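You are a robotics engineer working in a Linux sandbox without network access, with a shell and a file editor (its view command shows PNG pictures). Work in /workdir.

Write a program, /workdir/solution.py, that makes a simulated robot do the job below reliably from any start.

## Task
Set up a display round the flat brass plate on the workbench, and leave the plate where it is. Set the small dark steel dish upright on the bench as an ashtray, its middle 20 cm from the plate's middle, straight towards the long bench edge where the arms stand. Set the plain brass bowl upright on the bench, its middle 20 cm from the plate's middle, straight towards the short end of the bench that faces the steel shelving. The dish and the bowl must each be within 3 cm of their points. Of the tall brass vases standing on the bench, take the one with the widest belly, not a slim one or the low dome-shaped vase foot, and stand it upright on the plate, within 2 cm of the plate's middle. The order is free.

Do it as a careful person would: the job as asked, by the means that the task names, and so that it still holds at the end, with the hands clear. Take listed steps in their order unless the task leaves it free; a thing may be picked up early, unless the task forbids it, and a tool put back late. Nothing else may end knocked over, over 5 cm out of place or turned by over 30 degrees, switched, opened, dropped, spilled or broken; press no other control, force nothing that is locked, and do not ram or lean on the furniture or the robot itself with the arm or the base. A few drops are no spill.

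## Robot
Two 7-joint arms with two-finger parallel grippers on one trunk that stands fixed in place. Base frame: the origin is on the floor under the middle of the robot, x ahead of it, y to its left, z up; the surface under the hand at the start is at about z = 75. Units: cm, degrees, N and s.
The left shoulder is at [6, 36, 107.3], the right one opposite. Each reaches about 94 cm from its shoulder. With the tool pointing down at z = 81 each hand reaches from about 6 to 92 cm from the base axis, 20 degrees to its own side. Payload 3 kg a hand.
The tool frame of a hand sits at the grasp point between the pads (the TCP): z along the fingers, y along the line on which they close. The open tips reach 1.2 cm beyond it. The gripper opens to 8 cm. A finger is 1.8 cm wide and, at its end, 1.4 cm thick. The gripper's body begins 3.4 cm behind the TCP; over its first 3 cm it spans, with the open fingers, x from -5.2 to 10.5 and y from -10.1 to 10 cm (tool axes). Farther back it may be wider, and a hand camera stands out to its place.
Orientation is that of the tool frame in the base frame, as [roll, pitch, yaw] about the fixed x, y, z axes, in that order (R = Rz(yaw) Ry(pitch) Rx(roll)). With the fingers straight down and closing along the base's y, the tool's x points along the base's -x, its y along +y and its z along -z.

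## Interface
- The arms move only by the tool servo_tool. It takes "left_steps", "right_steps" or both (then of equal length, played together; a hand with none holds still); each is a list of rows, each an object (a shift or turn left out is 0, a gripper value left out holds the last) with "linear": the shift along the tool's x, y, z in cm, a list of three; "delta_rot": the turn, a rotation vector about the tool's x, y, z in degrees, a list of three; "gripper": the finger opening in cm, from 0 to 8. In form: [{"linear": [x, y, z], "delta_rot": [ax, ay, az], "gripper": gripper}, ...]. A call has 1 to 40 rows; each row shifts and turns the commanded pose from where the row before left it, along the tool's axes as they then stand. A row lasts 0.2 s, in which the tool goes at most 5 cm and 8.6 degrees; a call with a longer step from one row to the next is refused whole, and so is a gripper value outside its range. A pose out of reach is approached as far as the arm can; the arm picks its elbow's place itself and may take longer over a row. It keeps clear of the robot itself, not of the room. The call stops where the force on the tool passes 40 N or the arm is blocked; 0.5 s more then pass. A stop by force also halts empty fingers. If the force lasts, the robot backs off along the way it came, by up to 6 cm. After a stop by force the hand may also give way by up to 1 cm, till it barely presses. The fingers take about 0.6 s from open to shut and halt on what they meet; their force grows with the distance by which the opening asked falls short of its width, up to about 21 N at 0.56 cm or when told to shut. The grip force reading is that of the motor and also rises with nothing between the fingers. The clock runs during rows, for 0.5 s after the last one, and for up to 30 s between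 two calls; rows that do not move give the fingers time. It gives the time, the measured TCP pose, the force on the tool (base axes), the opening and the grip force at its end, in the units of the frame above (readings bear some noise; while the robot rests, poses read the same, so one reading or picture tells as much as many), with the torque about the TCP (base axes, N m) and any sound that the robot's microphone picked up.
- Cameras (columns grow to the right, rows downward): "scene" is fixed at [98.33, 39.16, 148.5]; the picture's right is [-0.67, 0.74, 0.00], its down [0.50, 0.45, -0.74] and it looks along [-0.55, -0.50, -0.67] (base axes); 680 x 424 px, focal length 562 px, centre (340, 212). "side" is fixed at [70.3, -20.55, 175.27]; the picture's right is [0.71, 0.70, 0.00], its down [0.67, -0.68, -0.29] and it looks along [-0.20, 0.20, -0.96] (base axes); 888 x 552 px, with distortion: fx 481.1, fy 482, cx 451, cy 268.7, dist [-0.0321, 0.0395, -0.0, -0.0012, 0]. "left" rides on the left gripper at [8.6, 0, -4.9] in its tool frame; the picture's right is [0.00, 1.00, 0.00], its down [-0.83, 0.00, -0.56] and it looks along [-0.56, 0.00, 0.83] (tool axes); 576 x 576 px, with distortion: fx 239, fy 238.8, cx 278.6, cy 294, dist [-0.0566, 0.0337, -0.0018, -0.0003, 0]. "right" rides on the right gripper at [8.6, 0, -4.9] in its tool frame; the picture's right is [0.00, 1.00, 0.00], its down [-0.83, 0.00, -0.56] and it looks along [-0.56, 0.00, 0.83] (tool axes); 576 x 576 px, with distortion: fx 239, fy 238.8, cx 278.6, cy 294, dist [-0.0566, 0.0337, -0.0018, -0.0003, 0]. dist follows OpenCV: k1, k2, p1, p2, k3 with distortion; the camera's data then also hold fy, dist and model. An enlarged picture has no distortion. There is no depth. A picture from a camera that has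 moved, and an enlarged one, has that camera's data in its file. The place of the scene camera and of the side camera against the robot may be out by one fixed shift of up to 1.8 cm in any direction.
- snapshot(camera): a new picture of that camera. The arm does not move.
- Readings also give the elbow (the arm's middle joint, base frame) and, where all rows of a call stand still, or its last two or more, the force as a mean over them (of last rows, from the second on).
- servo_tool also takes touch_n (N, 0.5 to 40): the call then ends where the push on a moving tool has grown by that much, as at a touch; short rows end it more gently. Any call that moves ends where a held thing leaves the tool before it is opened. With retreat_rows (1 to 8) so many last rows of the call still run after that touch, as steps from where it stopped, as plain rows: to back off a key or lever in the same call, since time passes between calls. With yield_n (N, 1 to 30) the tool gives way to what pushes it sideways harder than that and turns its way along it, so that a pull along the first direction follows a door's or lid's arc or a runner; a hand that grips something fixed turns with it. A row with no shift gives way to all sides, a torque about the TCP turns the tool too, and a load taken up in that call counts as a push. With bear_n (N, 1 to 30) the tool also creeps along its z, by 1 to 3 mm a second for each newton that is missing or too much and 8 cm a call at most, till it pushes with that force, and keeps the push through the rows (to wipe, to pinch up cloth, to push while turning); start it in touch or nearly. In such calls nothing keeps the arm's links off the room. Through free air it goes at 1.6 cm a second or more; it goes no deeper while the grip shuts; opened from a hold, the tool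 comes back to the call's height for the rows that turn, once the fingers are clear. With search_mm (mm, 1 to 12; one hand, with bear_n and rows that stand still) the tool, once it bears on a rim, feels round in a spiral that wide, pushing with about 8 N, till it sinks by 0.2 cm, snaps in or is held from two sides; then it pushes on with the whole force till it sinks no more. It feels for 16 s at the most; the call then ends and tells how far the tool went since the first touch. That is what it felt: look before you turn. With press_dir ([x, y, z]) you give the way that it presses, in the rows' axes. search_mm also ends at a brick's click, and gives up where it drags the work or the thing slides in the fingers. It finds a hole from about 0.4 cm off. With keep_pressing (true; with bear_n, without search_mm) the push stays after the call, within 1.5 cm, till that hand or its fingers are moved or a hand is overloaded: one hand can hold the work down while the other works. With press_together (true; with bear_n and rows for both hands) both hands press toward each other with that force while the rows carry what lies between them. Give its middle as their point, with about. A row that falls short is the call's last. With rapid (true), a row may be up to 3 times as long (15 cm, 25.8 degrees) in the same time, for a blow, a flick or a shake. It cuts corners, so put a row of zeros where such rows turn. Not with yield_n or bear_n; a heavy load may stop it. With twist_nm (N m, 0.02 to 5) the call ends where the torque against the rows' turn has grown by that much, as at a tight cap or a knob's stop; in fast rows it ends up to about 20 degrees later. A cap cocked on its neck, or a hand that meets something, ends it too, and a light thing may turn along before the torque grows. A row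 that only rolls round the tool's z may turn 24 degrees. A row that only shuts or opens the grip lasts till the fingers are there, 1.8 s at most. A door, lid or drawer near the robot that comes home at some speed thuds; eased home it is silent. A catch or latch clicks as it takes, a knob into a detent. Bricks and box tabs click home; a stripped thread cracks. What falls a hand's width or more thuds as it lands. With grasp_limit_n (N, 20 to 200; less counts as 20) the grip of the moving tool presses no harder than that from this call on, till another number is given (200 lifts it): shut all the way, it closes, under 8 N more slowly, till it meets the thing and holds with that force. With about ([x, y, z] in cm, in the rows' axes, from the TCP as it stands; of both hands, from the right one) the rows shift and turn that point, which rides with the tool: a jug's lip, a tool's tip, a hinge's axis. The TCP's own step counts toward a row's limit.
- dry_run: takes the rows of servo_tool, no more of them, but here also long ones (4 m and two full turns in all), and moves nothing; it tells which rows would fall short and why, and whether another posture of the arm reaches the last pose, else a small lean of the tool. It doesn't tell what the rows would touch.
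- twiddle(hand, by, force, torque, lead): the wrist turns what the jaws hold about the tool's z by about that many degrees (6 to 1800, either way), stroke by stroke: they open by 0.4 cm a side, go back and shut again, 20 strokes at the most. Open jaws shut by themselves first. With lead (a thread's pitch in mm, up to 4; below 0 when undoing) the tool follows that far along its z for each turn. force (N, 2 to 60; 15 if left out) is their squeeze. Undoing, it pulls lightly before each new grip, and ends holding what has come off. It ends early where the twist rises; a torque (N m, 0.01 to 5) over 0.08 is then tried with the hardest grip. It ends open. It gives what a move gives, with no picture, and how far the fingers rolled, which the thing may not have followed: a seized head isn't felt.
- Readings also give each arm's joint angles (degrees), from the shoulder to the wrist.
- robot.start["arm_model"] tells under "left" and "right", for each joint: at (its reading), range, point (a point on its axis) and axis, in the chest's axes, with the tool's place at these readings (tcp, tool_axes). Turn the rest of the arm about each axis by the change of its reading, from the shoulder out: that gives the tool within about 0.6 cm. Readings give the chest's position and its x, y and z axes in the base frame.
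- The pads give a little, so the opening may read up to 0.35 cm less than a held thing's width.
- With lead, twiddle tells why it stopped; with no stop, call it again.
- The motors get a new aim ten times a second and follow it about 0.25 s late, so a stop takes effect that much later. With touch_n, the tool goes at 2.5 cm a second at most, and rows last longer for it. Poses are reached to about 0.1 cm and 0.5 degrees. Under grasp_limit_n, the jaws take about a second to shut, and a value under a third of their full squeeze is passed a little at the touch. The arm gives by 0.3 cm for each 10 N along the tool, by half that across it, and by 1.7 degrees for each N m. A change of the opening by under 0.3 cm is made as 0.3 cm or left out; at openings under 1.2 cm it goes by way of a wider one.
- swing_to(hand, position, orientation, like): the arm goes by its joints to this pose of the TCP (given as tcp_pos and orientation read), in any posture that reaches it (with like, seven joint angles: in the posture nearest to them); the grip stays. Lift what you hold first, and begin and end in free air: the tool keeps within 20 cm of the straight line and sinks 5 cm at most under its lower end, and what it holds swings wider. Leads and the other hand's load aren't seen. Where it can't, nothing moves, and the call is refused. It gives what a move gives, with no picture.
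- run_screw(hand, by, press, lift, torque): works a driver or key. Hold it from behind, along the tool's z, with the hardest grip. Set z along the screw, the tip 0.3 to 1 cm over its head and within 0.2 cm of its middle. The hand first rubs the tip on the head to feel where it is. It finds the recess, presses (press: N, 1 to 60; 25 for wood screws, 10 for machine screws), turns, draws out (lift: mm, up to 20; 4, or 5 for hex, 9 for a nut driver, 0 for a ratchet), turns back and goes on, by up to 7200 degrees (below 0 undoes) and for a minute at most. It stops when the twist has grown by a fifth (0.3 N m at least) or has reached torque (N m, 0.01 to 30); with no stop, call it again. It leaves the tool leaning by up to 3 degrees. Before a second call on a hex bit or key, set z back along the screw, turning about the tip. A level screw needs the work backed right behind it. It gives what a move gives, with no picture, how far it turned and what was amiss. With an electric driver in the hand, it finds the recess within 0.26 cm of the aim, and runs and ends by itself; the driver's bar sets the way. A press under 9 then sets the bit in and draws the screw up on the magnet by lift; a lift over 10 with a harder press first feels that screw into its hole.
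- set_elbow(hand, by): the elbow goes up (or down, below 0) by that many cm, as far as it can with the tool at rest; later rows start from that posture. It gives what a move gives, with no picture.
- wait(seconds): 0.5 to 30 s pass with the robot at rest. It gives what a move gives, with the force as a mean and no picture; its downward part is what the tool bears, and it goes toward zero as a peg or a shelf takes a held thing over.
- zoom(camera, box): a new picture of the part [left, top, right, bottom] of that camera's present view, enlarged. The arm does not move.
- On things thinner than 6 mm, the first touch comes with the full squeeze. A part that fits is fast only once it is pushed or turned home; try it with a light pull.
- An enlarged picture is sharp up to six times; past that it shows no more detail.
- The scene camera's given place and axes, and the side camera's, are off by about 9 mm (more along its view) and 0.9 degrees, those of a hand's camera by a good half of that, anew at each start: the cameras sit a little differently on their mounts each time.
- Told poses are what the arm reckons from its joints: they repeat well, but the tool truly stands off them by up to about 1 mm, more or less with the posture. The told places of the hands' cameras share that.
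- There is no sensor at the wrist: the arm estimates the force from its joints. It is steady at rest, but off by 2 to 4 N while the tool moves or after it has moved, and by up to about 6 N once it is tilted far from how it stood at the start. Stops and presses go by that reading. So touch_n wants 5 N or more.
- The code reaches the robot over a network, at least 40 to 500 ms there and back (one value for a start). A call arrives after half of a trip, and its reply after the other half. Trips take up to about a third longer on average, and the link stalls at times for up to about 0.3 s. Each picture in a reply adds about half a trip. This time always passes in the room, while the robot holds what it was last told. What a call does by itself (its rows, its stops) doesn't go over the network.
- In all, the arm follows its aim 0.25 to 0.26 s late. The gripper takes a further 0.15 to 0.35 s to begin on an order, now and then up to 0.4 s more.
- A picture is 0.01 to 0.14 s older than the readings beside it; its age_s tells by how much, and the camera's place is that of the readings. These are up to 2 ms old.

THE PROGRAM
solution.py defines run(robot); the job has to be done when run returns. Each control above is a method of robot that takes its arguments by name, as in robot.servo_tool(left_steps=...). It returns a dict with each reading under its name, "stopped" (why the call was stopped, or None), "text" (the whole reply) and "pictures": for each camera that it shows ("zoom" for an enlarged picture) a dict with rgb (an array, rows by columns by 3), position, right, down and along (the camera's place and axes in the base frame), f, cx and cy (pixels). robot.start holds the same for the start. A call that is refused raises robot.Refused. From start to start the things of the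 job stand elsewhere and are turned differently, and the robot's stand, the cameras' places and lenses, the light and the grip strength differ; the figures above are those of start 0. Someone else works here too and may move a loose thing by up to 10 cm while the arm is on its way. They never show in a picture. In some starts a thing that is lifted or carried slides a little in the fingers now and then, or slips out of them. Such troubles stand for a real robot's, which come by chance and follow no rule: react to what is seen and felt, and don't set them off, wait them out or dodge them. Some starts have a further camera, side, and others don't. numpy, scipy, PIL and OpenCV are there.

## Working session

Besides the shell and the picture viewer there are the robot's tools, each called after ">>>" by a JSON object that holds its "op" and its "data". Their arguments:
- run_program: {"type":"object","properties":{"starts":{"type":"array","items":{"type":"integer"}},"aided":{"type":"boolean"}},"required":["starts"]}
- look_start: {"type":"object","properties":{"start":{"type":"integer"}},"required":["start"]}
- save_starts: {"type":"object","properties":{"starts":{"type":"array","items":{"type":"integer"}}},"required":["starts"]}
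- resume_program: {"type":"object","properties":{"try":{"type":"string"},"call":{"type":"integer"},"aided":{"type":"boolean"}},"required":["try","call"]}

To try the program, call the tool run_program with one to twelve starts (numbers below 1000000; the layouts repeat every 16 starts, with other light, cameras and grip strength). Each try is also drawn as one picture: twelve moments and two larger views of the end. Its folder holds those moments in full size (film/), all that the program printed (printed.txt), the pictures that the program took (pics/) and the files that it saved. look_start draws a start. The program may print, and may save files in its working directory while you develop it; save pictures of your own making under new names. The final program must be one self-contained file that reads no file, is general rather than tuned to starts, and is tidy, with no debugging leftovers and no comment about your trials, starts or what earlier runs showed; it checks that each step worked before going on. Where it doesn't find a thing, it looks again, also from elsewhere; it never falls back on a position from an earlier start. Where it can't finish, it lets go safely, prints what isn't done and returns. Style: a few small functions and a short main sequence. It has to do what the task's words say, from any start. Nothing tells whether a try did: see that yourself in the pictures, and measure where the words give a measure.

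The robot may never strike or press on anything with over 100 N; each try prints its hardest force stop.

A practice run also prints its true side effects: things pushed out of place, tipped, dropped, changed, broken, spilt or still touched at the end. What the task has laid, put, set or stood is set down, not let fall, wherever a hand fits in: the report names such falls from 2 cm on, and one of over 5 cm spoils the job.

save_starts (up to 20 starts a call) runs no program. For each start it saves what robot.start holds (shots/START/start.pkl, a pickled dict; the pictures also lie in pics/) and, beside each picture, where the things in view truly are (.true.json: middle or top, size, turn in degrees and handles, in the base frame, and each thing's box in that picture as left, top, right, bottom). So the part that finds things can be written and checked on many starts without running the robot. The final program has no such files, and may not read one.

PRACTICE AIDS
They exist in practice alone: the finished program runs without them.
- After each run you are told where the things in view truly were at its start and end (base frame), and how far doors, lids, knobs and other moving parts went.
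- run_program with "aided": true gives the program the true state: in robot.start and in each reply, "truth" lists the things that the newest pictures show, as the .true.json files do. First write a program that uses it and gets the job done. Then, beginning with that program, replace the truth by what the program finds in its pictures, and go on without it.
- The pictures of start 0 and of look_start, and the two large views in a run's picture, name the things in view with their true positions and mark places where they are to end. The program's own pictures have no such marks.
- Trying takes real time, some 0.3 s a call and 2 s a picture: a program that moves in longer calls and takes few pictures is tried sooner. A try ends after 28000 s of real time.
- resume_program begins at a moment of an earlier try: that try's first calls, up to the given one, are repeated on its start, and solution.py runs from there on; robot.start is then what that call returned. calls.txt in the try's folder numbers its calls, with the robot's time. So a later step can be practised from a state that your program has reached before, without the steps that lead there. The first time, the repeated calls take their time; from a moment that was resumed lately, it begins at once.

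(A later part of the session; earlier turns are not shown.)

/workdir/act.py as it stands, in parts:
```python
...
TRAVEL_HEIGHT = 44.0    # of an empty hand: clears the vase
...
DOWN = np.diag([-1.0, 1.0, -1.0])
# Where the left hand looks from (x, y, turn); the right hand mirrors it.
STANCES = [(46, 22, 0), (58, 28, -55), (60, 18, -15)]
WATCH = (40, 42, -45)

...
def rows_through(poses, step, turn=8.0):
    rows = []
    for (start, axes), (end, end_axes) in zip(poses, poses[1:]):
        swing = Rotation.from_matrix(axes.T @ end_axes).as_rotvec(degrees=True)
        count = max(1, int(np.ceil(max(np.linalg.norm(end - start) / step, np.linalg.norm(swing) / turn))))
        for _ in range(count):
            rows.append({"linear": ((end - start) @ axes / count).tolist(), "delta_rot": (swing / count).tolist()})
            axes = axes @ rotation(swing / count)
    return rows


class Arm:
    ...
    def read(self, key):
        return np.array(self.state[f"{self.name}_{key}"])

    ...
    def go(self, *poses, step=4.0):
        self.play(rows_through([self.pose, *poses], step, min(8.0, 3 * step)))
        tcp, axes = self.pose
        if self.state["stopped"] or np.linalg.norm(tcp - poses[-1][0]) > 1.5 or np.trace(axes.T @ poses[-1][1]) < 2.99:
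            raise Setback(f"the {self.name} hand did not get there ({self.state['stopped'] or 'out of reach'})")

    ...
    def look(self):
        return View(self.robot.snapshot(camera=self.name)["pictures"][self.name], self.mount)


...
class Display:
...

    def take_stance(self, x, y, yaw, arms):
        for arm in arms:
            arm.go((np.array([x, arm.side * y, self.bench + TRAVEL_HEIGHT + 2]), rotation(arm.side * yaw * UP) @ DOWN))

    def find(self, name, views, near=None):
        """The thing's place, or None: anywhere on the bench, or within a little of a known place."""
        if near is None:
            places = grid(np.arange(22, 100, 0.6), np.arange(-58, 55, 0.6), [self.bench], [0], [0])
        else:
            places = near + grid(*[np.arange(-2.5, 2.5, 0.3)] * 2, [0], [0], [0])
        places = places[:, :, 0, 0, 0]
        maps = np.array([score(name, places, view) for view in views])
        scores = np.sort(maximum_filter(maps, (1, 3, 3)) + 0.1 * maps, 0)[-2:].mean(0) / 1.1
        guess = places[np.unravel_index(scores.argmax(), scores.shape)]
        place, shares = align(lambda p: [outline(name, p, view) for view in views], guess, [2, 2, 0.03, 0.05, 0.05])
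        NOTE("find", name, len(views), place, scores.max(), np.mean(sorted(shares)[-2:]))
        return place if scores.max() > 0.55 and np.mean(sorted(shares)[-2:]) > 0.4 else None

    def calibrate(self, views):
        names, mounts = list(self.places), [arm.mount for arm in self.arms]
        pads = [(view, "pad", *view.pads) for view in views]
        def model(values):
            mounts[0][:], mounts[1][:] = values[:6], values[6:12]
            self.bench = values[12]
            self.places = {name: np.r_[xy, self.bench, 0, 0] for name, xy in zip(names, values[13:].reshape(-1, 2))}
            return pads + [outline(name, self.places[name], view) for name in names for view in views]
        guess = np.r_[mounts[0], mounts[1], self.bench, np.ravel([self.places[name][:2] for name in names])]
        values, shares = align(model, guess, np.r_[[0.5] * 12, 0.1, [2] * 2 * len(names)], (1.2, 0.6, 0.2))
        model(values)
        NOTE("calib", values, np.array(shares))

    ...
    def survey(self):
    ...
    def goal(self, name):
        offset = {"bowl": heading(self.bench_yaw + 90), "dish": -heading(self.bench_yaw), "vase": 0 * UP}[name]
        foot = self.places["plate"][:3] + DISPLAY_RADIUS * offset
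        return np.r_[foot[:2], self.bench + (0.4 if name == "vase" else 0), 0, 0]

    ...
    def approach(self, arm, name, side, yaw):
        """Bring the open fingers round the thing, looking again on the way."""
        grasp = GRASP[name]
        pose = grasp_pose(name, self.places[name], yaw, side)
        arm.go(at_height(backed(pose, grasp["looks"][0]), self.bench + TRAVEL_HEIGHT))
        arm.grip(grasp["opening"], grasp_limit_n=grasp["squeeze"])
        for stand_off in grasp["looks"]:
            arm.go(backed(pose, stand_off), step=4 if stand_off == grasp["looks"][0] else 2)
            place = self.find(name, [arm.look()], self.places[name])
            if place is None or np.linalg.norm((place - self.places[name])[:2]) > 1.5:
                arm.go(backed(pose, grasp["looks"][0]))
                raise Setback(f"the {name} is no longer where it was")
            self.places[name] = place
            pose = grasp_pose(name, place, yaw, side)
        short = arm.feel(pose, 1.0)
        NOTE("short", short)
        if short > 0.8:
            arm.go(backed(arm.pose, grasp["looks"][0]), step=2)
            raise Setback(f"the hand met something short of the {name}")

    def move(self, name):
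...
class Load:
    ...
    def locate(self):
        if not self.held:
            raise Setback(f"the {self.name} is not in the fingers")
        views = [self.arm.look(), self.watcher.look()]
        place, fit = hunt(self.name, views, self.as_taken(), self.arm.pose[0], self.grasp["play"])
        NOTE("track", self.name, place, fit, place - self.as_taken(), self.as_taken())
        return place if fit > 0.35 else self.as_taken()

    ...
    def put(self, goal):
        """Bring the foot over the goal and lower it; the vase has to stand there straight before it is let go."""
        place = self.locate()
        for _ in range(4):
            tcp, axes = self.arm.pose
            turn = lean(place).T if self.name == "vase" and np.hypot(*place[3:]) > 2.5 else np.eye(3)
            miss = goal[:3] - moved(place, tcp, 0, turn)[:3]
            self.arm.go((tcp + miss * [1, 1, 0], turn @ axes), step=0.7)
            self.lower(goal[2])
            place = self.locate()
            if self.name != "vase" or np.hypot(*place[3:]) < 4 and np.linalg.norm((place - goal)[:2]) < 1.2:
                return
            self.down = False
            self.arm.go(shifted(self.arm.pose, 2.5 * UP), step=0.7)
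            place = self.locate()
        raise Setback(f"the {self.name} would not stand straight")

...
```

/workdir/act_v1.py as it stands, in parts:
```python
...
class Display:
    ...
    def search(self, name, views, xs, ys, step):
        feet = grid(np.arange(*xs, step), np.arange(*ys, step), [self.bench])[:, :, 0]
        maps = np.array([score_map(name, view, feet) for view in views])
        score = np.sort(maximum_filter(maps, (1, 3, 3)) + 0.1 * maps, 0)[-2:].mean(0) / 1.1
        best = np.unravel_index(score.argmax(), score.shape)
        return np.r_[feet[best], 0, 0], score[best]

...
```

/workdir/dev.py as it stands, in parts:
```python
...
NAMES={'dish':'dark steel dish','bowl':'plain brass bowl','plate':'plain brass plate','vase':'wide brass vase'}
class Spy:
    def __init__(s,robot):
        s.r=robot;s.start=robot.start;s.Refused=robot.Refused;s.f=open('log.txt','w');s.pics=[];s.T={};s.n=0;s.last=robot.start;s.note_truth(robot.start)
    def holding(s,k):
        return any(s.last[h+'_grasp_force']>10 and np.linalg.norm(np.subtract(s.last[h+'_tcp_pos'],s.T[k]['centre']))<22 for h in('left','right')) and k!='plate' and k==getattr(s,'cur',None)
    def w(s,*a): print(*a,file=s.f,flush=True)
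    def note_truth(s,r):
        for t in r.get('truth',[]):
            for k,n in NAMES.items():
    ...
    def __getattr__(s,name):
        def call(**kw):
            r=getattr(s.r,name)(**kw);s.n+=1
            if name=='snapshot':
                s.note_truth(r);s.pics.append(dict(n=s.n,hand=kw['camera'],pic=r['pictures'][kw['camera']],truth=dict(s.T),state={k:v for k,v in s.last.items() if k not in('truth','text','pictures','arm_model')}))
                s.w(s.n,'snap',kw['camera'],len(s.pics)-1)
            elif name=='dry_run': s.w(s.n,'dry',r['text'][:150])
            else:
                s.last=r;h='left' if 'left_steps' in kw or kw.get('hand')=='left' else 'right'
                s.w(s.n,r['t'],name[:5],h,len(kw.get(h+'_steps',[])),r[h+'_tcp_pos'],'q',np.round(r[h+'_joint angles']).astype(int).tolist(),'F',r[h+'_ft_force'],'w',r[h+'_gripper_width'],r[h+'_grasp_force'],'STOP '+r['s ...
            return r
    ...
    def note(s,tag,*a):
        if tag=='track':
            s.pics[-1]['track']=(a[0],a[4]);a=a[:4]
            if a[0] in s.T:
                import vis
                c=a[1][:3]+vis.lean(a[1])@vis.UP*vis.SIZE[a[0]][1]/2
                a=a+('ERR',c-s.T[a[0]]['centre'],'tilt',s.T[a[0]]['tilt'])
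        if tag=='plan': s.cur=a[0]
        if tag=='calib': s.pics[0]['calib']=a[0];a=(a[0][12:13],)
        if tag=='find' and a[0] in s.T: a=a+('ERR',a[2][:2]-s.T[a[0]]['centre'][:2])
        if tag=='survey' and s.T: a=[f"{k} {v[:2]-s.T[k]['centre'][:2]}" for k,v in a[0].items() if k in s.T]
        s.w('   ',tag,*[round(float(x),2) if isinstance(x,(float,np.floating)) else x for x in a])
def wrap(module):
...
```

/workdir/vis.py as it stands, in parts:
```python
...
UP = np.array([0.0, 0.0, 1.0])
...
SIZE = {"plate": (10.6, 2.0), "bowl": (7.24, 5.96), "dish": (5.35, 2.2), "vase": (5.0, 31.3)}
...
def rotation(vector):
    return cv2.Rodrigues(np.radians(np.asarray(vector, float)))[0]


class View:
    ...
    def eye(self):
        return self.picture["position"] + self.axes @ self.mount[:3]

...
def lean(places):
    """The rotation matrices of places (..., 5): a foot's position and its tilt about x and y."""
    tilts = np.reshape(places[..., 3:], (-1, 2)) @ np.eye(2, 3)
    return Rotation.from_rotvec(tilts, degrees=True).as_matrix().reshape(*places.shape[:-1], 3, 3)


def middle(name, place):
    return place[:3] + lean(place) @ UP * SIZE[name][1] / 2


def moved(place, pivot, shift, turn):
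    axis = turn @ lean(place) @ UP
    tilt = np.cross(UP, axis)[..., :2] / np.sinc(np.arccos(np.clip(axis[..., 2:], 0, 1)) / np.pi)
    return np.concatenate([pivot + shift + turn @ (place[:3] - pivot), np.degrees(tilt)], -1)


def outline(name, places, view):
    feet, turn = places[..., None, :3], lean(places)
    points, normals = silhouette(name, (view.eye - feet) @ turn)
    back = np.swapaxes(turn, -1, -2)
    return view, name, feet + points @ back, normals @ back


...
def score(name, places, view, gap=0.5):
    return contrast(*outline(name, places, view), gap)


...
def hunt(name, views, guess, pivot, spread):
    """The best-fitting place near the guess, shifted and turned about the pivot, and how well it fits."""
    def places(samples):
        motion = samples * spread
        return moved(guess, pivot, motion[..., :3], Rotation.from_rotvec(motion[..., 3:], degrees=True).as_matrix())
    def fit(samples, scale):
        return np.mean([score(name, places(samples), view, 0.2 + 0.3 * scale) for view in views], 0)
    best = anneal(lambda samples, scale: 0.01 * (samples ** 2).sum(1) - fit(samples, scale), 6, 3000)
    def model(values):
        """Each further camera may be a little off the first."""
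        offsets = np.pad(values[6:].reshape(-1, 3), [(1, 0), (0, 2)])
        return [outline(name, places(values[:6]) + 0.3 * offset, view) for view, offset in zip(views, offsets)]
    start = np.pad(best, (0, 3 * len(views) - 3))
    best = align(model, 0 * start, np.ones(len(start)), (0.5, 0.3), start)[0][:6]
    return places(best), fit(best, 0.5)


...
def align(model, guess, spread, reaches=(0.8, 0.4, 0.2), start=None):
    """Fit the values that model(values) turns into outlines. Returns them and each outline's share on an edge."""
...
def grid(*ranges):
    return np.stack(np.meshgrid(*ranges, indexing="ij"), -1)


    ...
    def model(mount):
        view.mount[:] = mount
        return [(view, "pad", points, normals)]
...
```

```bash
cd /workdir && python3 - <<'EOF'
s=open('vis.py').read()
a=s.index('    def model(values):\n        """Each further');b=s.index('    return places(best), fit')
s=s[:a]+'''    best, _ = align(lambda v: [outline(name, places(v), view) for view in views], np.zeros(6), np.ones(6), (0.5, 0.3), best)
'''+s[b:]
open('vis.py','w').write(s)
s=open('act.py').read()
s=s.replace('''# Where the left hand looks from (x, y, turn); the right hand mirrors it.
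STANCES = [(46, 22, 0), (58, 28, -55), (60, 18, -15)]
WATCH = (40, 42, -45)''','''# Where the left hand looks from (x, y, turn, tip upwards); the right hand mirrors it.
STANCES = [(46, 22, 0, 0), (58, 28, -55, 0), (60, 18, -15, 0)]
WATCH = (44, 42, -45, 18)''')
s=s.replace('''    def take_stance(self, x, y, yaw, arms):
        for arm in arms:
            arm.go((np.array([x, arm.side * y, self.bench + TRAVEL_HEIGHT + 2]), rotation(arm.side * yaw * UP) @ DOWN))
''','''    def take_stance(self, x, y, yaw, tip, arms):
        for arm in arms:
            axes = rotation(arm.side * yaw * UP) @ rotation([0, -tip, 0]) @ DOWN
            arm.go((np.array([x, arm.side * y, self.bench + TRAVEL_HEIGHT + 2]), axes))
''')
s=s.replace('''            if place is None or np.linalg.norm((place - self.places[name])[:2]) > 1.5:''','''            if place is None:''')
s=s.replace("return place if fit > 0.35 else","return place if fit > 0.48 else")
s=s.replace('''            turn = lean(place).T if self.name == "vase" and np.hypot(*place[3:]) > 2.5 else np.eye(3)
            miss = goal[:3] - moved(place, tcp, 0, turn)[:3]
''','''            share = max(0, 1 - 2 / (np.hypot(*place[3:]) + 1e-6)) if self.name == "vase" else 0
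            turn = rotation([*-share * place[3:], 0])
            miss = goal[:3] - middle(self.name, moved(place, tcp, 0, turn))
''')
s=s.replace("np.hypot(*place[3:]) < 4 and np.linalg.norm((place - goal)[:2]) < 1.2:","np.hypot(*place[3:]) < 5 and np.linalg.norm((place - goal)[:2]) < 1.5:")
open('act.py','w').write(s)
EOF
cat > rep.py <<'EOF'
"""Digest of runs: troubles and final errors (from aided logs)."""
import sys,glob,re,numpy as np
for d in sorted(sum([glob.glob(f'runs/{a}*') for a in sys.argv[1:]],[]),key=lambda s:(s[:8],int(s.split('start')[1].split('_')[0]))):
    L=open(d+'/log.txt').read().split('\n');ev=[]
    last={}
    for l in L:
        if 'PRINT' in l: ev.append('P:'+l[6:70])
        if 'TRUE' in l:
            m=re.search(r'TRUE (\w+) (\[.*?\]) -> (\[.*?\]) tilt (\d+)',l);a,b=eval(m[2]),eval(m[3])
            if np.hypot(a[0]-b[0],a[1]-b[1])>1.2 or m[1]=='plate': ev.append(f'MOVE {m[1]} {a}->{b} t{m[4]}')
        if 'track' in l:
            n=l.split()[1];v=re.findall(r'\[(.*?)\]',l);dz=float(v[1].split()[2]);t=re.search(r'tilt (\d+)',l)
            if dz<{'dish':-2.1,'bowl':-.8,'vase':-.8}[n] and abs(dz-last.get(n,0))>.8: ev.append(f'slide {n} {dz} t{t[1] if t else "?"}');last[n]=dz
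        if 'plan' in l: last={}
    print(d[5:],' | '.join(ev))
EOF
```

```text
(no output)
```

>>> {"op": "run_program", "data": {"starts": [20,21,22,23,24,25,26,27,28,29,30,31], "aided": true}}

```text
start 20: the program ran to its end; ended at 189 s after 125 calls; force stops 0; side effects: none; picture: runs/010_start20/film.png
truly, at the start (base frame, cm): dark steel dish middle [37.6, -15.6, 76.1], turned -180.0 degrees; workbench left end top [52.0, -2.0, 75.0], turned -90.0 degrees; plain brass bowl middle [52.0, -24.0, 78.0], turned -90.0 degrees; wide brass vase middle [74.7, -22.9, 90.6], turned 175.0 degrees; plain brass plate middle [60.4, -4.3, 76.0], turned -90.0 degrees; red-banded punch middle [46.1, -37.7, 81.9], turned 45.0 degrees; blue-banded punch middle [46.5, -42.1, 81.9], turned 88.0 degrees; green-banded punch middle [46.5, -46.3, 81.9], turned 143.0 degrees; wooden punch block middle [46.5, -44.0, 77.7], turned -90.0 degrees; wooden-handled scriber middle [54.6, -46.8, 75.6], turned -87.0 degrees; brown felt dauber middle [64.0, -60.0, 77.1], turned -90.0 degrees; large brass vase foot middle [82.4, -47.8, 84.8], turned -70.0 degrees
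truly, at the end (base frame, cm): dark steel dish middle [40.5, -4.6, 76.1], turned 180.0 degrees; workbench left end top [52.0, -2.0, 75.0], turned -90.0 degrees; plain brass bowl middle [60.4, 15.3, 78.0], turned -108.0 degrees; wide brass vase middle [60.4, -4.3, 91.0], turned -166.0 degrees; plain brass plate middle [60.4, -4.3, 76.0], turned -90.0 degrees; red-banded punch middle [46.1, -37.7, 81.9], turned 45.0 degrees; blue-banded punch middle [46.5, -42.1, 81.9], turned 88.0 degrees

start 21: the program ran to its end; ended at 168 s after 116 calls; force stops 0; side effects: none; picture: runs/010_start21/film.png
truly, at the start (base frame, cm): dark steel dish middle [47.2, 3.3, 76.1], turned 48.0 degrees; workbench left end top [57.0, -2.0, 75.0], turned -90.0 degrees; plain brass bowl middle [46.8, -21.8, 78.0], turned 100.0 degrees; wide brass vase middle [79.0, -13.2, 90.6], turned -28.0 degrees; plain brass plate middle [70.5, 6.0, 76.0], turned -90.0 degrees; red-banded punch middle [51.1, -37.7, 81.9], turned 45.0 degrees; blue-banded punch middle [51.5, -42.1, 81.9], turned 88.0 degrees; green-banded punch middle [51.5, -46.3, 81.9], turned 143.0 degrees; wooden-handled scriber middle [59.6, -46.8, 75.6], turned -87.0 degrees; wooden punch block middle [51.5, -44.0, 77.7], turned -90.0 degrees; large brass vase foot middle [87.4, -47.8, 84.8], turned -70.0 degrees
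truly, at the end (base frame, cm): dark steel dish middle [50.6, 5.4, 76.1], turned 49.0 degrees; workbench left end top [57.0, -2.0, 75.0], turned -90.0 degrees; plain brass bowl middle [70.4, 25.8, 78.0], turned 82.0 degrees; wide brass vase middle [70.8, 5.7, 91.0], turned -18.0 degrees; plain brass plate middle [70.5, 6.0, 76.0], turned -90.0 degrees; red-banded punch middle [51.1, -37.7, 81.9], turned 45.0 degrees; blue-banded punch middle [51.5, -42.1, 81.9], turned 88.0 degrees

start 22: the program ran to its end; ended at 193 s after 119 calls; force stops 0; side effects: none; picture: runs/010_start22/film.png
truly, at the start (base frame, cm): dark steel dish middle [43.8, 13.5, 76.1], turned 48.0 degrees; workbench left end top [57.0, 3.0, 75.0], turned -90.0 degrees; plain brass bowl middle [45.5, -8.6, 78.0], turned 90.0 degrees; wide brass vase middle [80.9, -17.0, 90.6], turned -161.0 degrees; plain brass plate middle [68.5, 9.9, 76.0], turned -90.0 degrees; red-banded punch middle [51.1, -32.7, 81.9], turned 45.0 degrees; blue-banded punch middle [51.5, -37.1, 81.9], turned 88.0 degrees; green-banded punch middle [51.5, -41.3, 81.9], turned 143.0 degrees; wooden punch block middle [51.5, -39.0, 77.7], turned -90.0 degrees; wooden-handled scriber middle [59.6, -41.8, 75.6], turned -87.0 degrees; large brass vase foot middle [87.4, -42.8, 84.8], turned -70.0 degrees; brown felt dauber middle [69.0, -55.0, 77.1], turned -90.0 degrees
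truly, at the end (base frame, cm): dark steel dish middle [48.4, 9.5, 76.1], turned 43.0 degrees; workbench left end top [57.0, 3.0, 75.0], turned -90.0 degrees; plain brass bowl middle [68.4, 29.8, 78.0], turned 91.0 degrees; wide brass vase middle [68.5, 10.0, 91.0], turned -140.0 degrees; plain brass plate middle [68.5, 9.9, 76.0], turned -90.0 degrees; red-banded punch middle [51.1, -32.7, 81.9], turned 45.0 degrees; blue-banded punch middle [51.5, -37.1, 81.9], turned 88.0 degrees; green-banded punch middle [51.5, -41.3, 81.9], turned 143.0 degrees

start 23: the program ran to its end; ended at 230 s after 142 calls; force stops 0; side effects: none; picture: runs/010_start23/film.png
truly, at the start (base frame, cm): dark steel dish middle [34.8, -2.5, 76.1], turned 156.0 degrees; workbench left end top [47.0, -2.0, 75.0], turned -90.0 degrees; plain brass bowl middle [47.0, -24.0, 78.0], turned -90.0 degrees; wide brass vase middle [72.2, -18.7, 90.6], turned 180.0 degrees; plain brass plate middle [58.2, 0.2, 76.0], turned -90.0 degrees; red-banded punch middle [41.1, -37.7, 81.9], turned 45.0 degrees; blue-banded punch middle [41.5, -42.1, 81.9], turned 88.0 degrees; green-banded punch middle [41.5, -46.3, 81.9], turned 143.0 degrees; wooden punch block middle [41.5, -44.0, 77.7], turned -90.0 degrees; wooden-handled scriber middle [49.6, -46.8, 75.6], turned -87.0 degrees; large brass vase foot middle [77.4, -47.8, 84.8], turned -70.0 degrees
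truly, at the end (base frame, cm): dark steel dish middle [38.0, 0.2, 76.1], turned 155.0 degrees; workbench left end top [47.0, -2.0, 75.0], turned -90.0 degrees; plain brass bowl middle [58.2, 20.1, 78.0], turned -82.0 degrees; wide brass vase middle [58.2, 0.3, 91.0], turned -160.0 degrees; plain brass plate middle [58.2, 0.2, 76.0], turned -90.0 degrees; red-banded punch middle [41.1, -37.7, 81.9], turned 45.0 degrees; blue-banded punch middle [41.5, -42.1, 81.9], turned 88.0 degrees
the left hand did not get there (stopped in row 8 (left hand): the held thing left the tool; the commanded pose is now the measured one)

start 24: the program ran to its end; ended at 200 s after 137 calls; force stops 0; side effects: none; picture: runs/010_start24/film.png
truly, at the start (base frame, cm): dark steel dish middle [37.7, -27.8, 76.1], turned 3.0 degrees; workbench left end top [52.0, -7.0, 75.0], turned -90.0 degrees; plain brass bowl middle [56.0, -30.7, 78.0], turned -83.0 degrees; wide brass vase middle [73.8, -24.5, 90.6], turned -33.0 degrees; plain brass plate middle [59.9, 1.8, 76.0], turned -90.0 degrees; red-banded punch middle [46.1, -42.7, 81.9], turned 45.0 degrees; blue-banded punch middle [46.5, -47.1, 81.9], turned 88.0 degrees; green-banded punch middle [46.5, -51.3, 81.9], turned 143.0 degrees; wooden punch block middle [46.5, -49.0, 77.7], turned -90.0 degrees; wooden-handled scriber middle [54.6, -51.8, 75.6], turned -87.0 degrees; brown felt dauber middle [64.0, -65.0, 77.1], turned -90.0 degrees
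truly, at the end (base frame, cm): dark steel dish middle [39.9, 1.4, 76.1], turned 1.0 degrees; workbench left end top [52.0, -7.0, 75.0], turned -90.0 degrees; plain brass bowl middle [59.5, 21.6, 78.0], turned -108.0 degrees; wide brass vase middle [59.9, 2.0, 91.0], turned 3.0 degrees; plain brass plate middle [59.9, 1.8, 76.0], turned -90.0 degrees; red-banded punch middle [46.1, -42.7, 81.9], turned 45.0 degrees

start 25: the program ran to its end; ended at 211 s after 122 calls; force stops 0; side effects: none; picture: runs/010_start25/film.png
truly, at the start (base frame, cm): dark steel dish middle [43.2, -11.1, 76.1], turned -92.0 degrees; workbench left end top [52.0, -2.0, 75.0], turned -90.0 degrees; plain brass bowl middle [57.3, -20.2, 78.0], turned 86.0 degrees; wide brass vase middle [72.1, -17.0, 90.6], turned -86.0 degrees; plain brass plate middle [63.5, 5.9, 76.0], turned -90.0 degrees; red-banded punch middle [46.1, -37.7, 81.9], turned 45.0 degrees; blue-banded punch middle [46.5, -42.1, 81.9], turned 88.0 degrees; green-banded punch middle [46.5, -46.3, 81.9], turned 143.0 degrees; wooden punch block middle [46.5, -44.0, 77.7], turned -90.0 degrees; wooden-handled scriber middle [54.6, -46.8, 75.6], turned -87.0 degrees; brown felt dauber middle [64.0, -60.0, 77.1], turned -90.0 degrees
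truly, at the end (base frame, cm): dark steel dish middle [43.4, 5.8, 76.1], turned -96.0 degrees; workbench left end top [52.0, -2.0, 75.0], turned -90.0 degrees; plain brass bowl middle [63.4, 25.8, 78.0], turned 78.0 degrees; wide brass vase middle [63.4, 5.9, 91.0], turned -66.0 degrees; plain brass plate middle [63.5, 5.9, 76.0], turned -90.0 degrees; red-banded punch middle [46.1, -37.7, 81.9], turned 45.0 degrees; blue-banded punch middle [46.5, -42.1, 81.9], turned 88.0 degrees

start 26: the program ran to its end; ended at 197 s after 116 calls; force stops 0; side effects: none; picture: runs/010_start26/film.png
truly, at the start (base frame, cm): dark steel dish middle [48.5, 13.7, 76.1], turned 60.0 degrees; workbench left end top [57.0, 3.0, 75.0], turned -90.0 degrees; plain brass bowl middle [57.0, -19.0, 78.0], turned -90.0 degrees; wide brass vase middle [76.5, -16.3, 90.6], turned 58.0 degrees; plain brass plate middle [70.6, 3.7, 76.0], turned -90.0 degrees; red-banded punch middle [51.1, -32.7, 81.9], turned 45.0 degrees; blue-banded punch middle [51.5, -37.1, 81.9], turned 88.0 degrees; green-banded punch middle [51.5, -41.3, 81.9], turned 143.0 degrees; wooden-handled scriber middle [59.6, -41.8, 75.6], turned -87.0 degrees; wooden punch block middle [51.5, -39.0, 77.7], turned -90.0 degrees; large brass vase foot middle [87.4, -42.8, 84.8], turned -70.0 degrees; brown felt dauber middle [69.0, -55.0, 77.1], turned -90.0 degrees
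truly, at the end (base frame, cm): dark steel dish middle [50.7, 3.4, 76.1], turned 55.0 degrees; workbench left end top [57.0, 3.0, 75.0], turned -90.0 degrees; plain brass bowl middle [70.7, 23.5, 78.0], turned -108.0 degrees; wide brass vase middle [70.8, 3.1, 91.0], turned 69.0 degrees; plain brass plate middle [70.6, 3.7, 76.0], turned -90.0 degrees; red-banded punch middle [51.1, -32.7, 81.9], turned 45.0 degrees; blue-banded punch middle [51.5, -37.1, 81.9], turned 88.0 degrees; green-banded punch middle [51.5, -41.3, 81.9], turned 143.0 degrees

start 27: the program ran to its end; ended at 188 s after 133 calls; force stops 0; side effects: none; picture: runs/010_start27/film.png
truly, at the start (base frame, cm): dark steel dish middle [32.7, -1.0, 76.1], turned -82.0 degrees; workbench left end top [47.0, -2.0, 75.0], turned -90.0 degrees; plain brass bowl middle [47.0, -24.0, 78.0], turned -90.0 degrees; wide brass vase middle [62.6, -15.9, 90.6], turned 137.0 degrees; plain brass plate middle [56.7, 4.0, 76.0], turned -90.0 degrees; red-banded punch middle [41.1, -37.7, 81.9], turned 45.0 degrees; blue-banded punch middle [41.5, -42.1, 81.9], turned 88.0 degrees; green-banded punch middle [41.5, -46.3, 81.9], turned 143.0 degrees; wooden-handled scriber middle [49.6, -46.8, 75.6], turned -87.0 degrees; wooden punch block middle [41.5, -44.0, 77.7], turned -90.0 degrees; large brass vase foot middle [77.4, -47.8, 84.8], turned -70.0 degrees
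truly, at the end (base frame, cm): dark steel dish middle [36.2, 3.2, 76.1], turned -79.0 degrees; workbench left end top [47.0, -2.0, 75.0], turned -90.0 degrees; plain brass bowl middle [56.3, 24.1, 78.0], turned -108.0 degrees; wide brass vase middle [56.8, 4.2, 91.0], turned 155.0 degrees; plain brass plate middle [56.7, 4.0, 76.0], turned -90.0 degrees; red-banded punch middle [41.1, -37.7, 81.9], turned 45.0 degrees; blue-banded punch middle [41.5, -42.1, 81.9], turned 88.0 degrees
the dish is no longer where it was

start 28: the program ran to its end; ended at 191 s after 138 calls; force stops 0; side effects: none; picture: runs/010_start28/film.png
truly, at the start (base frame, cm): dark steel dish middle [37.7, -19.7, 76.1], turned -175.0 degrees; workbench left end top [52.0, 3.0, 75.0], turned -90.0 degrees; plain brass bowl middle [52.0, -19.0, 78.0], turned -90.0 degrees; wide brass vase middle [80.2, -14.6, 90.6], turned -96.0 degrees; plain brass plate middle [62.1, 12.6, 76.0], turned -90.0 degrees; red-banded punch middle [46.1, -32.7, 81.9], turned 45.0 degrees; blue-banded punch middle [46.5, -37.1, 81.9], turned 88.0 degrees; green-banded punch middle [46.5, -41.3, 81.9], turned 143.0 degrees; wooden punch block middle [46.5, -39.0, 77.7], turned -90.0 degrees; wooden-handled scriber middle [54.6, -41.8, 75.6], turned -87.0 degrees; large brass vase foot middle [82.4, -42.8, 84.8], turned -70.0 degrees
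truly, at the end (base frame, cm): dark steel dish middle [42.2, 12.1, 76.1], turned -176.0 degrees; workbench left end top [52.0, 3.0, 75.0], turned -90.0 degrees; plain brass bowl middle [61.8, 32.6, 78.0], turned -92.0 degrees; wide brass vase middle [61.8, 13.0, 91.0], turned -71.0 degrees; plain brass plate middle [62.1, 12.6, 76.0], turned -90.0 degrees; red-banded punch middle [46.1, -32.7, 81.9], turned 45.0 degrees; blue-banded punch middle [46.5, -37.1, 81.9], turned 88.0 degrees; green-banded punch middle [46.5, -41.3, 81.9], turned 143.0 degrees

start 29: the program ran to its end; ended at 172 s after 119 calls; force stops 0; side effects: none; picture: runs/010_start29/film.png
truly, at the start (base frame, cm): dark steel dish middle [40.1, 0.4, 76.1], turned -112.0 degrees; workbench left end top [52.0, -2.0, 75.0], turned -90.0 degrees; plain brass bowl middle [52.0, -24.0, 78.0], turned -90.0 degrees; wide brass vase middle [67.0, -16.0, 90.6], turned -120.0 degrees; plain brass plate middle [63.6, 5.3, 76.0], turned -90.0 degrees; red-banded punch middle [46.1, -37.7, 81.9], turned 45.0 degrees; blue-banded punch middle [46.5, -42.1, 81.9], turned 88.0 degrees; green-banded punch middle [46.5, -46.3, 81.9], turned 143.0 degrees; wooden punch block middle [46.5, -44.0, 77.7], turned -90.0 degrees; wooden-handled scriber middle [54.6, -46.8, 75.6], turned -87.0 degrees
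truly, at the end (base frame, cm): dark steel dish middle [43.7, 5.3, 76.1], turned -115.0 degrees; workbench left end top [52.0, -2.0, 75.0], turned -90.0 degrees; plain brass bowl middle [63.5, 25.2, 78.0], turned -108.0 degrees; wide brass vase middle [63.6, 4.7, 91.0], turned -100.0 degrees; plain brass plate middle [63.6, 5.3, 76.0], turned -90.0 degrees; red-banded punch middle [46.1, -37.7, 81.9], turned 45.0 degrees; blue-banded punch middle [46.5, -42.1, 81.9], turned 88.0 degrees

start 30: the program ran to its end; ended at 166 s after 121 calls; force stops 0; side effects: none; picture: runs/010_start30/film.png
truly, at the start (base frame, cm): dark steel dish middle [38.1, -5.8, 76.1], turned -172.0 degrees; workbench left end top [52.0, -7.0, 75.0], turned -90.0 degrees; plain brass bowl middle [52.0, -29.0, 78.0], turned -90.0 degrees; wide brass vase middle [78.7, -29.5, 90.6], turned -146.0 degrees; plain brass plate middle [65.6, -10.0, 76.0], turned -90.0 degrees; red-banded punch middle [46.1, -42.7, 81.9], turned 45.0 degrees; blue-banded punch middle [46.5, -47.1, 81.9], turned 88.0 degrees; green-banded punch middle [46.5, -51.3, 81.9], turned 143.0 degrees; wooden punch block middle [46.5, -49.0, 77.7], turned -90.0 degrees; wooden-handled scriber middle [54.6, -51.8, 75.6], turned -87.0 degrees
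truly, at the end (base frame, cm): dark steel dish middle [45.8, -10.4, 76.1], turned -174.0 degrees; workbench left end top [52.0, -7.0, 75.0], turned -90.0 degrees; plain brass bowl middle [65.5, 9.9, 78.0], turned -108.0 degrees; wide brass vase middle [65.3, -10.9, 91.0], turned -128.0 degrees; plain brass plate middle [65.6, -10.0, 76.0], turned -90.0 degrees; red-banded punch middle [46.1, -42.7, 81.9], turned 45.0 degrees

start 31: the program ran to its end; ended at 176 s after 121 calls; force stops 0; side effects: none; picture: runs/010_start31/film.png
truly, at the start (base frame, cm): dark steel dish middle [40.9, 12.5, 76.1], turned 8.0 degrees; workbench left end top [47.0, 3.0, 75.0], turned -90.0 degrees; plain brass bowl middle [39.1, -17.9, 78.0], turned -79.0 degrees; wide brass vase middle [70.1, -16.9, 90.6], turned -73.0 degrees; plain brass plate middle [60.3, 2.5, 76.0], turned -90.0 degrees; red-banded punch middle [41.1, -32.7, 81.9], turned 45.0 degrees; blue-banded punch middle [41.5, -37.1, 81.9], turned 88.0 degrees; green-banded punch middle [41.5, -41.3, 81.9], turned 143.0 degrees; wooden punch block middle [41.5, -39.0, 77.7], turned -90.0 degrees; wooden-handled scriber middle [49.6, -41.8, 75.6], turned -87.0 degrees
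truly, at the end (base frame, cm): dark steel dish middle [40.9, 1.7, 76.1], turned 1.0 degrees; workbench left end top [47.0, 3.0, 75.0], turned -90.0 degrees; plain brass bowl middle [60.1, 22.5, 78.0], turned -72.0 degrees; wide brass vase middle [60.4, 2.7, 91.0], turned -53.0 degrees; plain brass plate middle [60.3, 2.5, 76.0], turned -90.0 degrees; red-banded punch middle [41.1, -32.7, 81.9], turned 45.0 degrees; blue-banded punch middle [41.5, -37.1, 81.9], turned 88.0 degrees; green-banded punch middle [41.5, -41.3, 81.9], turned 143.0 degrees
```

```bash
cd /workdir && python3 rep.py 009 010; ls runs/010_start20
```

```text
009_start11 
009_start12 
009_start13 
009_start14 P:the left hand did not get there (stopped in row 6 (left hand): t | slide vase -3.23 t1
009_start16 P:the vase is no longer where it was | P:the vase is no longer where it was | P:the vase is no longer where it was | P:the vase is no longer where it was | P:the vase is no longer where it was | P:the vase is no longer where it was | P:the vase is no longer where it was | P:the vase is no longer where it was | P:the vase is no longer where it was | P:Not done: ['vase']
009_start17 
009_start18 slide vase -4.5 t2
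009_start19 P:the vase would not stand straight | P:the vase is no longer where it was
010_start20 slide bowl -1.46 t6 | slide vase -1.82 t0
010_start21 
010_start22 
010_start23 slide bowl -2.71 t15 | P:the left hand did not get there (stopped in row 8 (left hand): t | MOVE bowl [47.0, -23.6, 79.9]->[44.3, -18.7, 78.0] t0
010_start24 slide vase -4.02 t1
010_start25 
010_start26 
010_start27 P:the dish is no longer where it was
010_start28 
010_start29 
010_start30 slide vase -2.86 t3
010_start31 
calls.txt
film
film.png
log.pkl
log.txt
pics
printed.txt
solution.py
```

```bash
cd /workdir && for r in 009_start18 010_start20 010_start24 010_start30; do echo $r; grep "track vase" runs/$r/log.txt | sed 's/.*\] 0\.\([0-9]*\) \[\([^]]*\)\].*tilt/\2 t/' | awk '{printf "%s/%s ", $3, $NF}'; echo; done; for r in 010_start20 010_start23; do grep "track bowl" runs/$r/log.txt | sed 's/.*\] 0\.\([0-9]*\) \[\([^]]*\)\].*tilt/\2 t/' | awk '{printf "%s/%s ", $3, $NF}'; echo; done; grep -B7 PRINT runs/010_start27/log.txt | cut -c1-160; grep -h "find .* 1 \[" runs/010_*/log.txt | sed 's/\[[^]]*\]//' | awk '{n=$2; if(!(n in a)||$4<a[n])a[n]=$4; if(!(n in b)||$5<b[n])b[n]=$5} END{for(n in a)print n,a[n],b[n]}';  grep -h "find .* [246] \[" runs/010_*/log.txt | sed 's/\[[^]]*\]//' | awk '{n=$2; if(!(n in a)||$4<a[n])a[n]=$4; if(!(n in b)||$5<b[n])b[n]=$5} END{for(n in a)print n,a[n],b[n]}'; head -c 600 runs/010_start23/calls.txt
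```

```text
009_start18
-4.5/2 -4.57/1 -4.55/1 -4.59/1 -4.65/1 -4.66/1 -4.45/1 
010_start20
-1.82/0 -1.79/0 -1.81/1 -1.78/0 -1.64/0 -1.73/0 -1.73/0 
010_start24
-4.02/1 -3.97/2 -3.92/1 -4.11/1 -4.04/2 -4.01/1 -4.01/1 -4.05/0 
010_start30
-2.86/3 -3.19/3 -3.16/3 -3.13/3 -3.2/3 -3.19/3 -3.19/3 
-1.46/6 -1.49/6 -1.53/6 -2.08/9 -2.17/10 -2.12/9 -2.13/10 -1.49/1 
-2.71/15 0.01/1 0.01/1 0.02/1 0.04/1 0.06/1 0.09/1 0.19/1 
55 dry every row is in reach
56 81.5 servo right 9 [32.74, 8.05, 119.0] q [12, 6, 53, 94, -12, 100, 66] F [1.5, -0.3, -0.3] w 8.0 0.0 
57 83.9 servo right 1 [32.68, 8.2, 119.02] q [13, 6, 53, 94, -12, 100, 66] F [1.6, 0.4, 1.0] w 2.98 0.2 
58 86.3 servo right 8 [32.66, 7.82, 88.32] q [18, 27, 46, 119, -31, 65, 83] F [0.7, 0.6, -1.5] w 2.98 0.0 
59 snap right 24
    find dish 1 [32.57 -0.9  74.99 -0.01  0.  ] 0.89 0.33 ERR [-0.13  0.1 ]
60 87.2 servo right 1 [32.79, 8.04, 88.46] q [18, 27, 46, 119, -31, 65, 83] F [0.1, 0.3, -0.3] w 2.98 0.0 
PRINT the dish is no longer where it was
dish 0.81 0.33
vase 0.8 0.83
bowl 0.81 0.83
dish 0.76 0.31
plate 0.74 0.8
vase 0.73 0.7
bowl 0.85 0.84
1 1.5 s servo_tool
2 2.7 s servo_tool
3 4.7 s servo_tool
4 6.3 s servo_tool
5 6.6 s snapshot
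6 7.2 s snapshot
7 9.7 s servo_tool
8 11.9 s servo_tool
9 12.2 s snapshot
10 12.7 s snapshot
11 25.3 s servo_tool
12 25.7 s dry_run
13 28.7 s servo_tool
14 30.3 s servo_tool
15 32.5 s servo_tool
16 32.8 s snapshot
17 34.6 s servo_tool
18 34.9 s snapshot
19 38.0 s servo_tool
20 39.4 s servo_tool
21 41.7 s servo_tool
22 42.1 s snapshot
23 42.6 s snapshot
24 45.3 s servo_tool
25 46.7 s servo_tool
26 49.1 s servo_tool
27 50.9 s servo_tool
28 52.3 s servo_tool
29 54.7 s servo_tool
30 57.0 s servo_tool
31 57
```

```bash
cd /workdir && python3 - <<'EOF'
s=open('act.py').read()
a=s.index('    def find(');b=s.index('    def calibrate')
s=s[:a]+'''    def find(self, name, views, near=None, within=2.5):
        """The thing's place, or None: anywhere on the bench, or within reach of a known place."""
        if near is None:
            places = grid(np.arange(22, 100, 0.6), np.arange(-58, 55, 0.6), [self.bench], [0], [0])
        else:
            places = near + grid(*[np.arange(-within, within, 0.3)] * 2, [0], [0], [0])
        places = places[:, :, 0, 0, 0]
        maps = np.array([score(name, places, view) for view in views])
        scores = np.sort(maximum_filter(maps, (1, 3, 3)) + 0.1 * maps, 0)[-2:].mean(0) / 1.1
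        guess, fit = places[np.unravel_index(scores.argmax(), scores.shape)], scores.max()
        place, _ = align(lambda p: [outline(name, p, view) for view in views], guess, [2, 2, 0.03, 0.05, 0.05])
        NOTE("find", name, len(views), place, fit)
        return place if fit > 0.62 else None

'''+s[b:]
open('act.py','w').write(s)
s=open('dev.py').read()
s=s.replace("        def call(**kw):\n","        def call(**kw):\n            if FAULT: kw=FAULT(s,name,kw) or kw\n")
s=s.replace("            return r\n        return call","            if AFTER: r=AFTER(s,name,kw,r) or r\n            return r\n        return call")
s=s.replace("class Spy:","FAULT=AFTER=None\nclass Spy:")
s=s.replace("            s.pics[-1]['track']","            s.tracked=(a[0],a[1])\n            s.pics[-1]['track']")
open('dev.py','w').write(s)
EOF
cat > faults.py <<'EOF'
import numpy as np,dev
def drop_on(what,over,dist):
    """Let go of `what` once, where it passes within dist of `over`."""
    def after(s,name,kw,r):
        if name!='servo_tool' or getattr(s,'dropped',0) or getattr(s,'tracked',[0])[0]!=what: return
        h='left' if 'left_steps' in kw else 'right'
        if r[h+'_grasp_force']<10 or 'touch_n' in kw: return
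        from scipy.spatial.transform import Rotation
        R=Rotation.from_euler('xyz',r[h+'_orientation'],degrees=True).as_matrix()
        y=R[:2,1]/np.linalg.norm(R[:2,1]);c=np.array(r[h+'_tcp_pos'][:2])-y*{'bowl':6.4,'dish':5,'vase':0}[what]
        d=np.linalg.norm(c-s.T[over]['centre'][:2])
        if d<dist:
            s.dropped=1;s.w('FAULT drop at',d)
            s.r.servo_tool(**{h+'_steps':[{'gripper':4 if what!='vase' else 8}]})
            r=s.r.servo_tool(**{h+'_steps':[{'gripper':0}]});s.last=r
            return r
    dev.AFTER=after
EOF
cat > solution.py <<'EOF'
import sys; sys.path.insert(0,'/workdir')
import dev, act, faults
faults.drop_on('bowl','dish',9)
def short(robot):
    d=act.Display(robot)
    for _ in range(2):
        try: d.survey(); d.move('bowl'); return
        except act.Setback as e:
            print(e); act.SIZE['x']=0; del act.SIZE['x']
            d.survey()
            for st in act.STANCES:
                d.take_stance(*st,d.arms); [a.look() for a in d.arms]
            return
act.run=short
run = dev.wrap(act)
EOF
```

```text
(no output)
```

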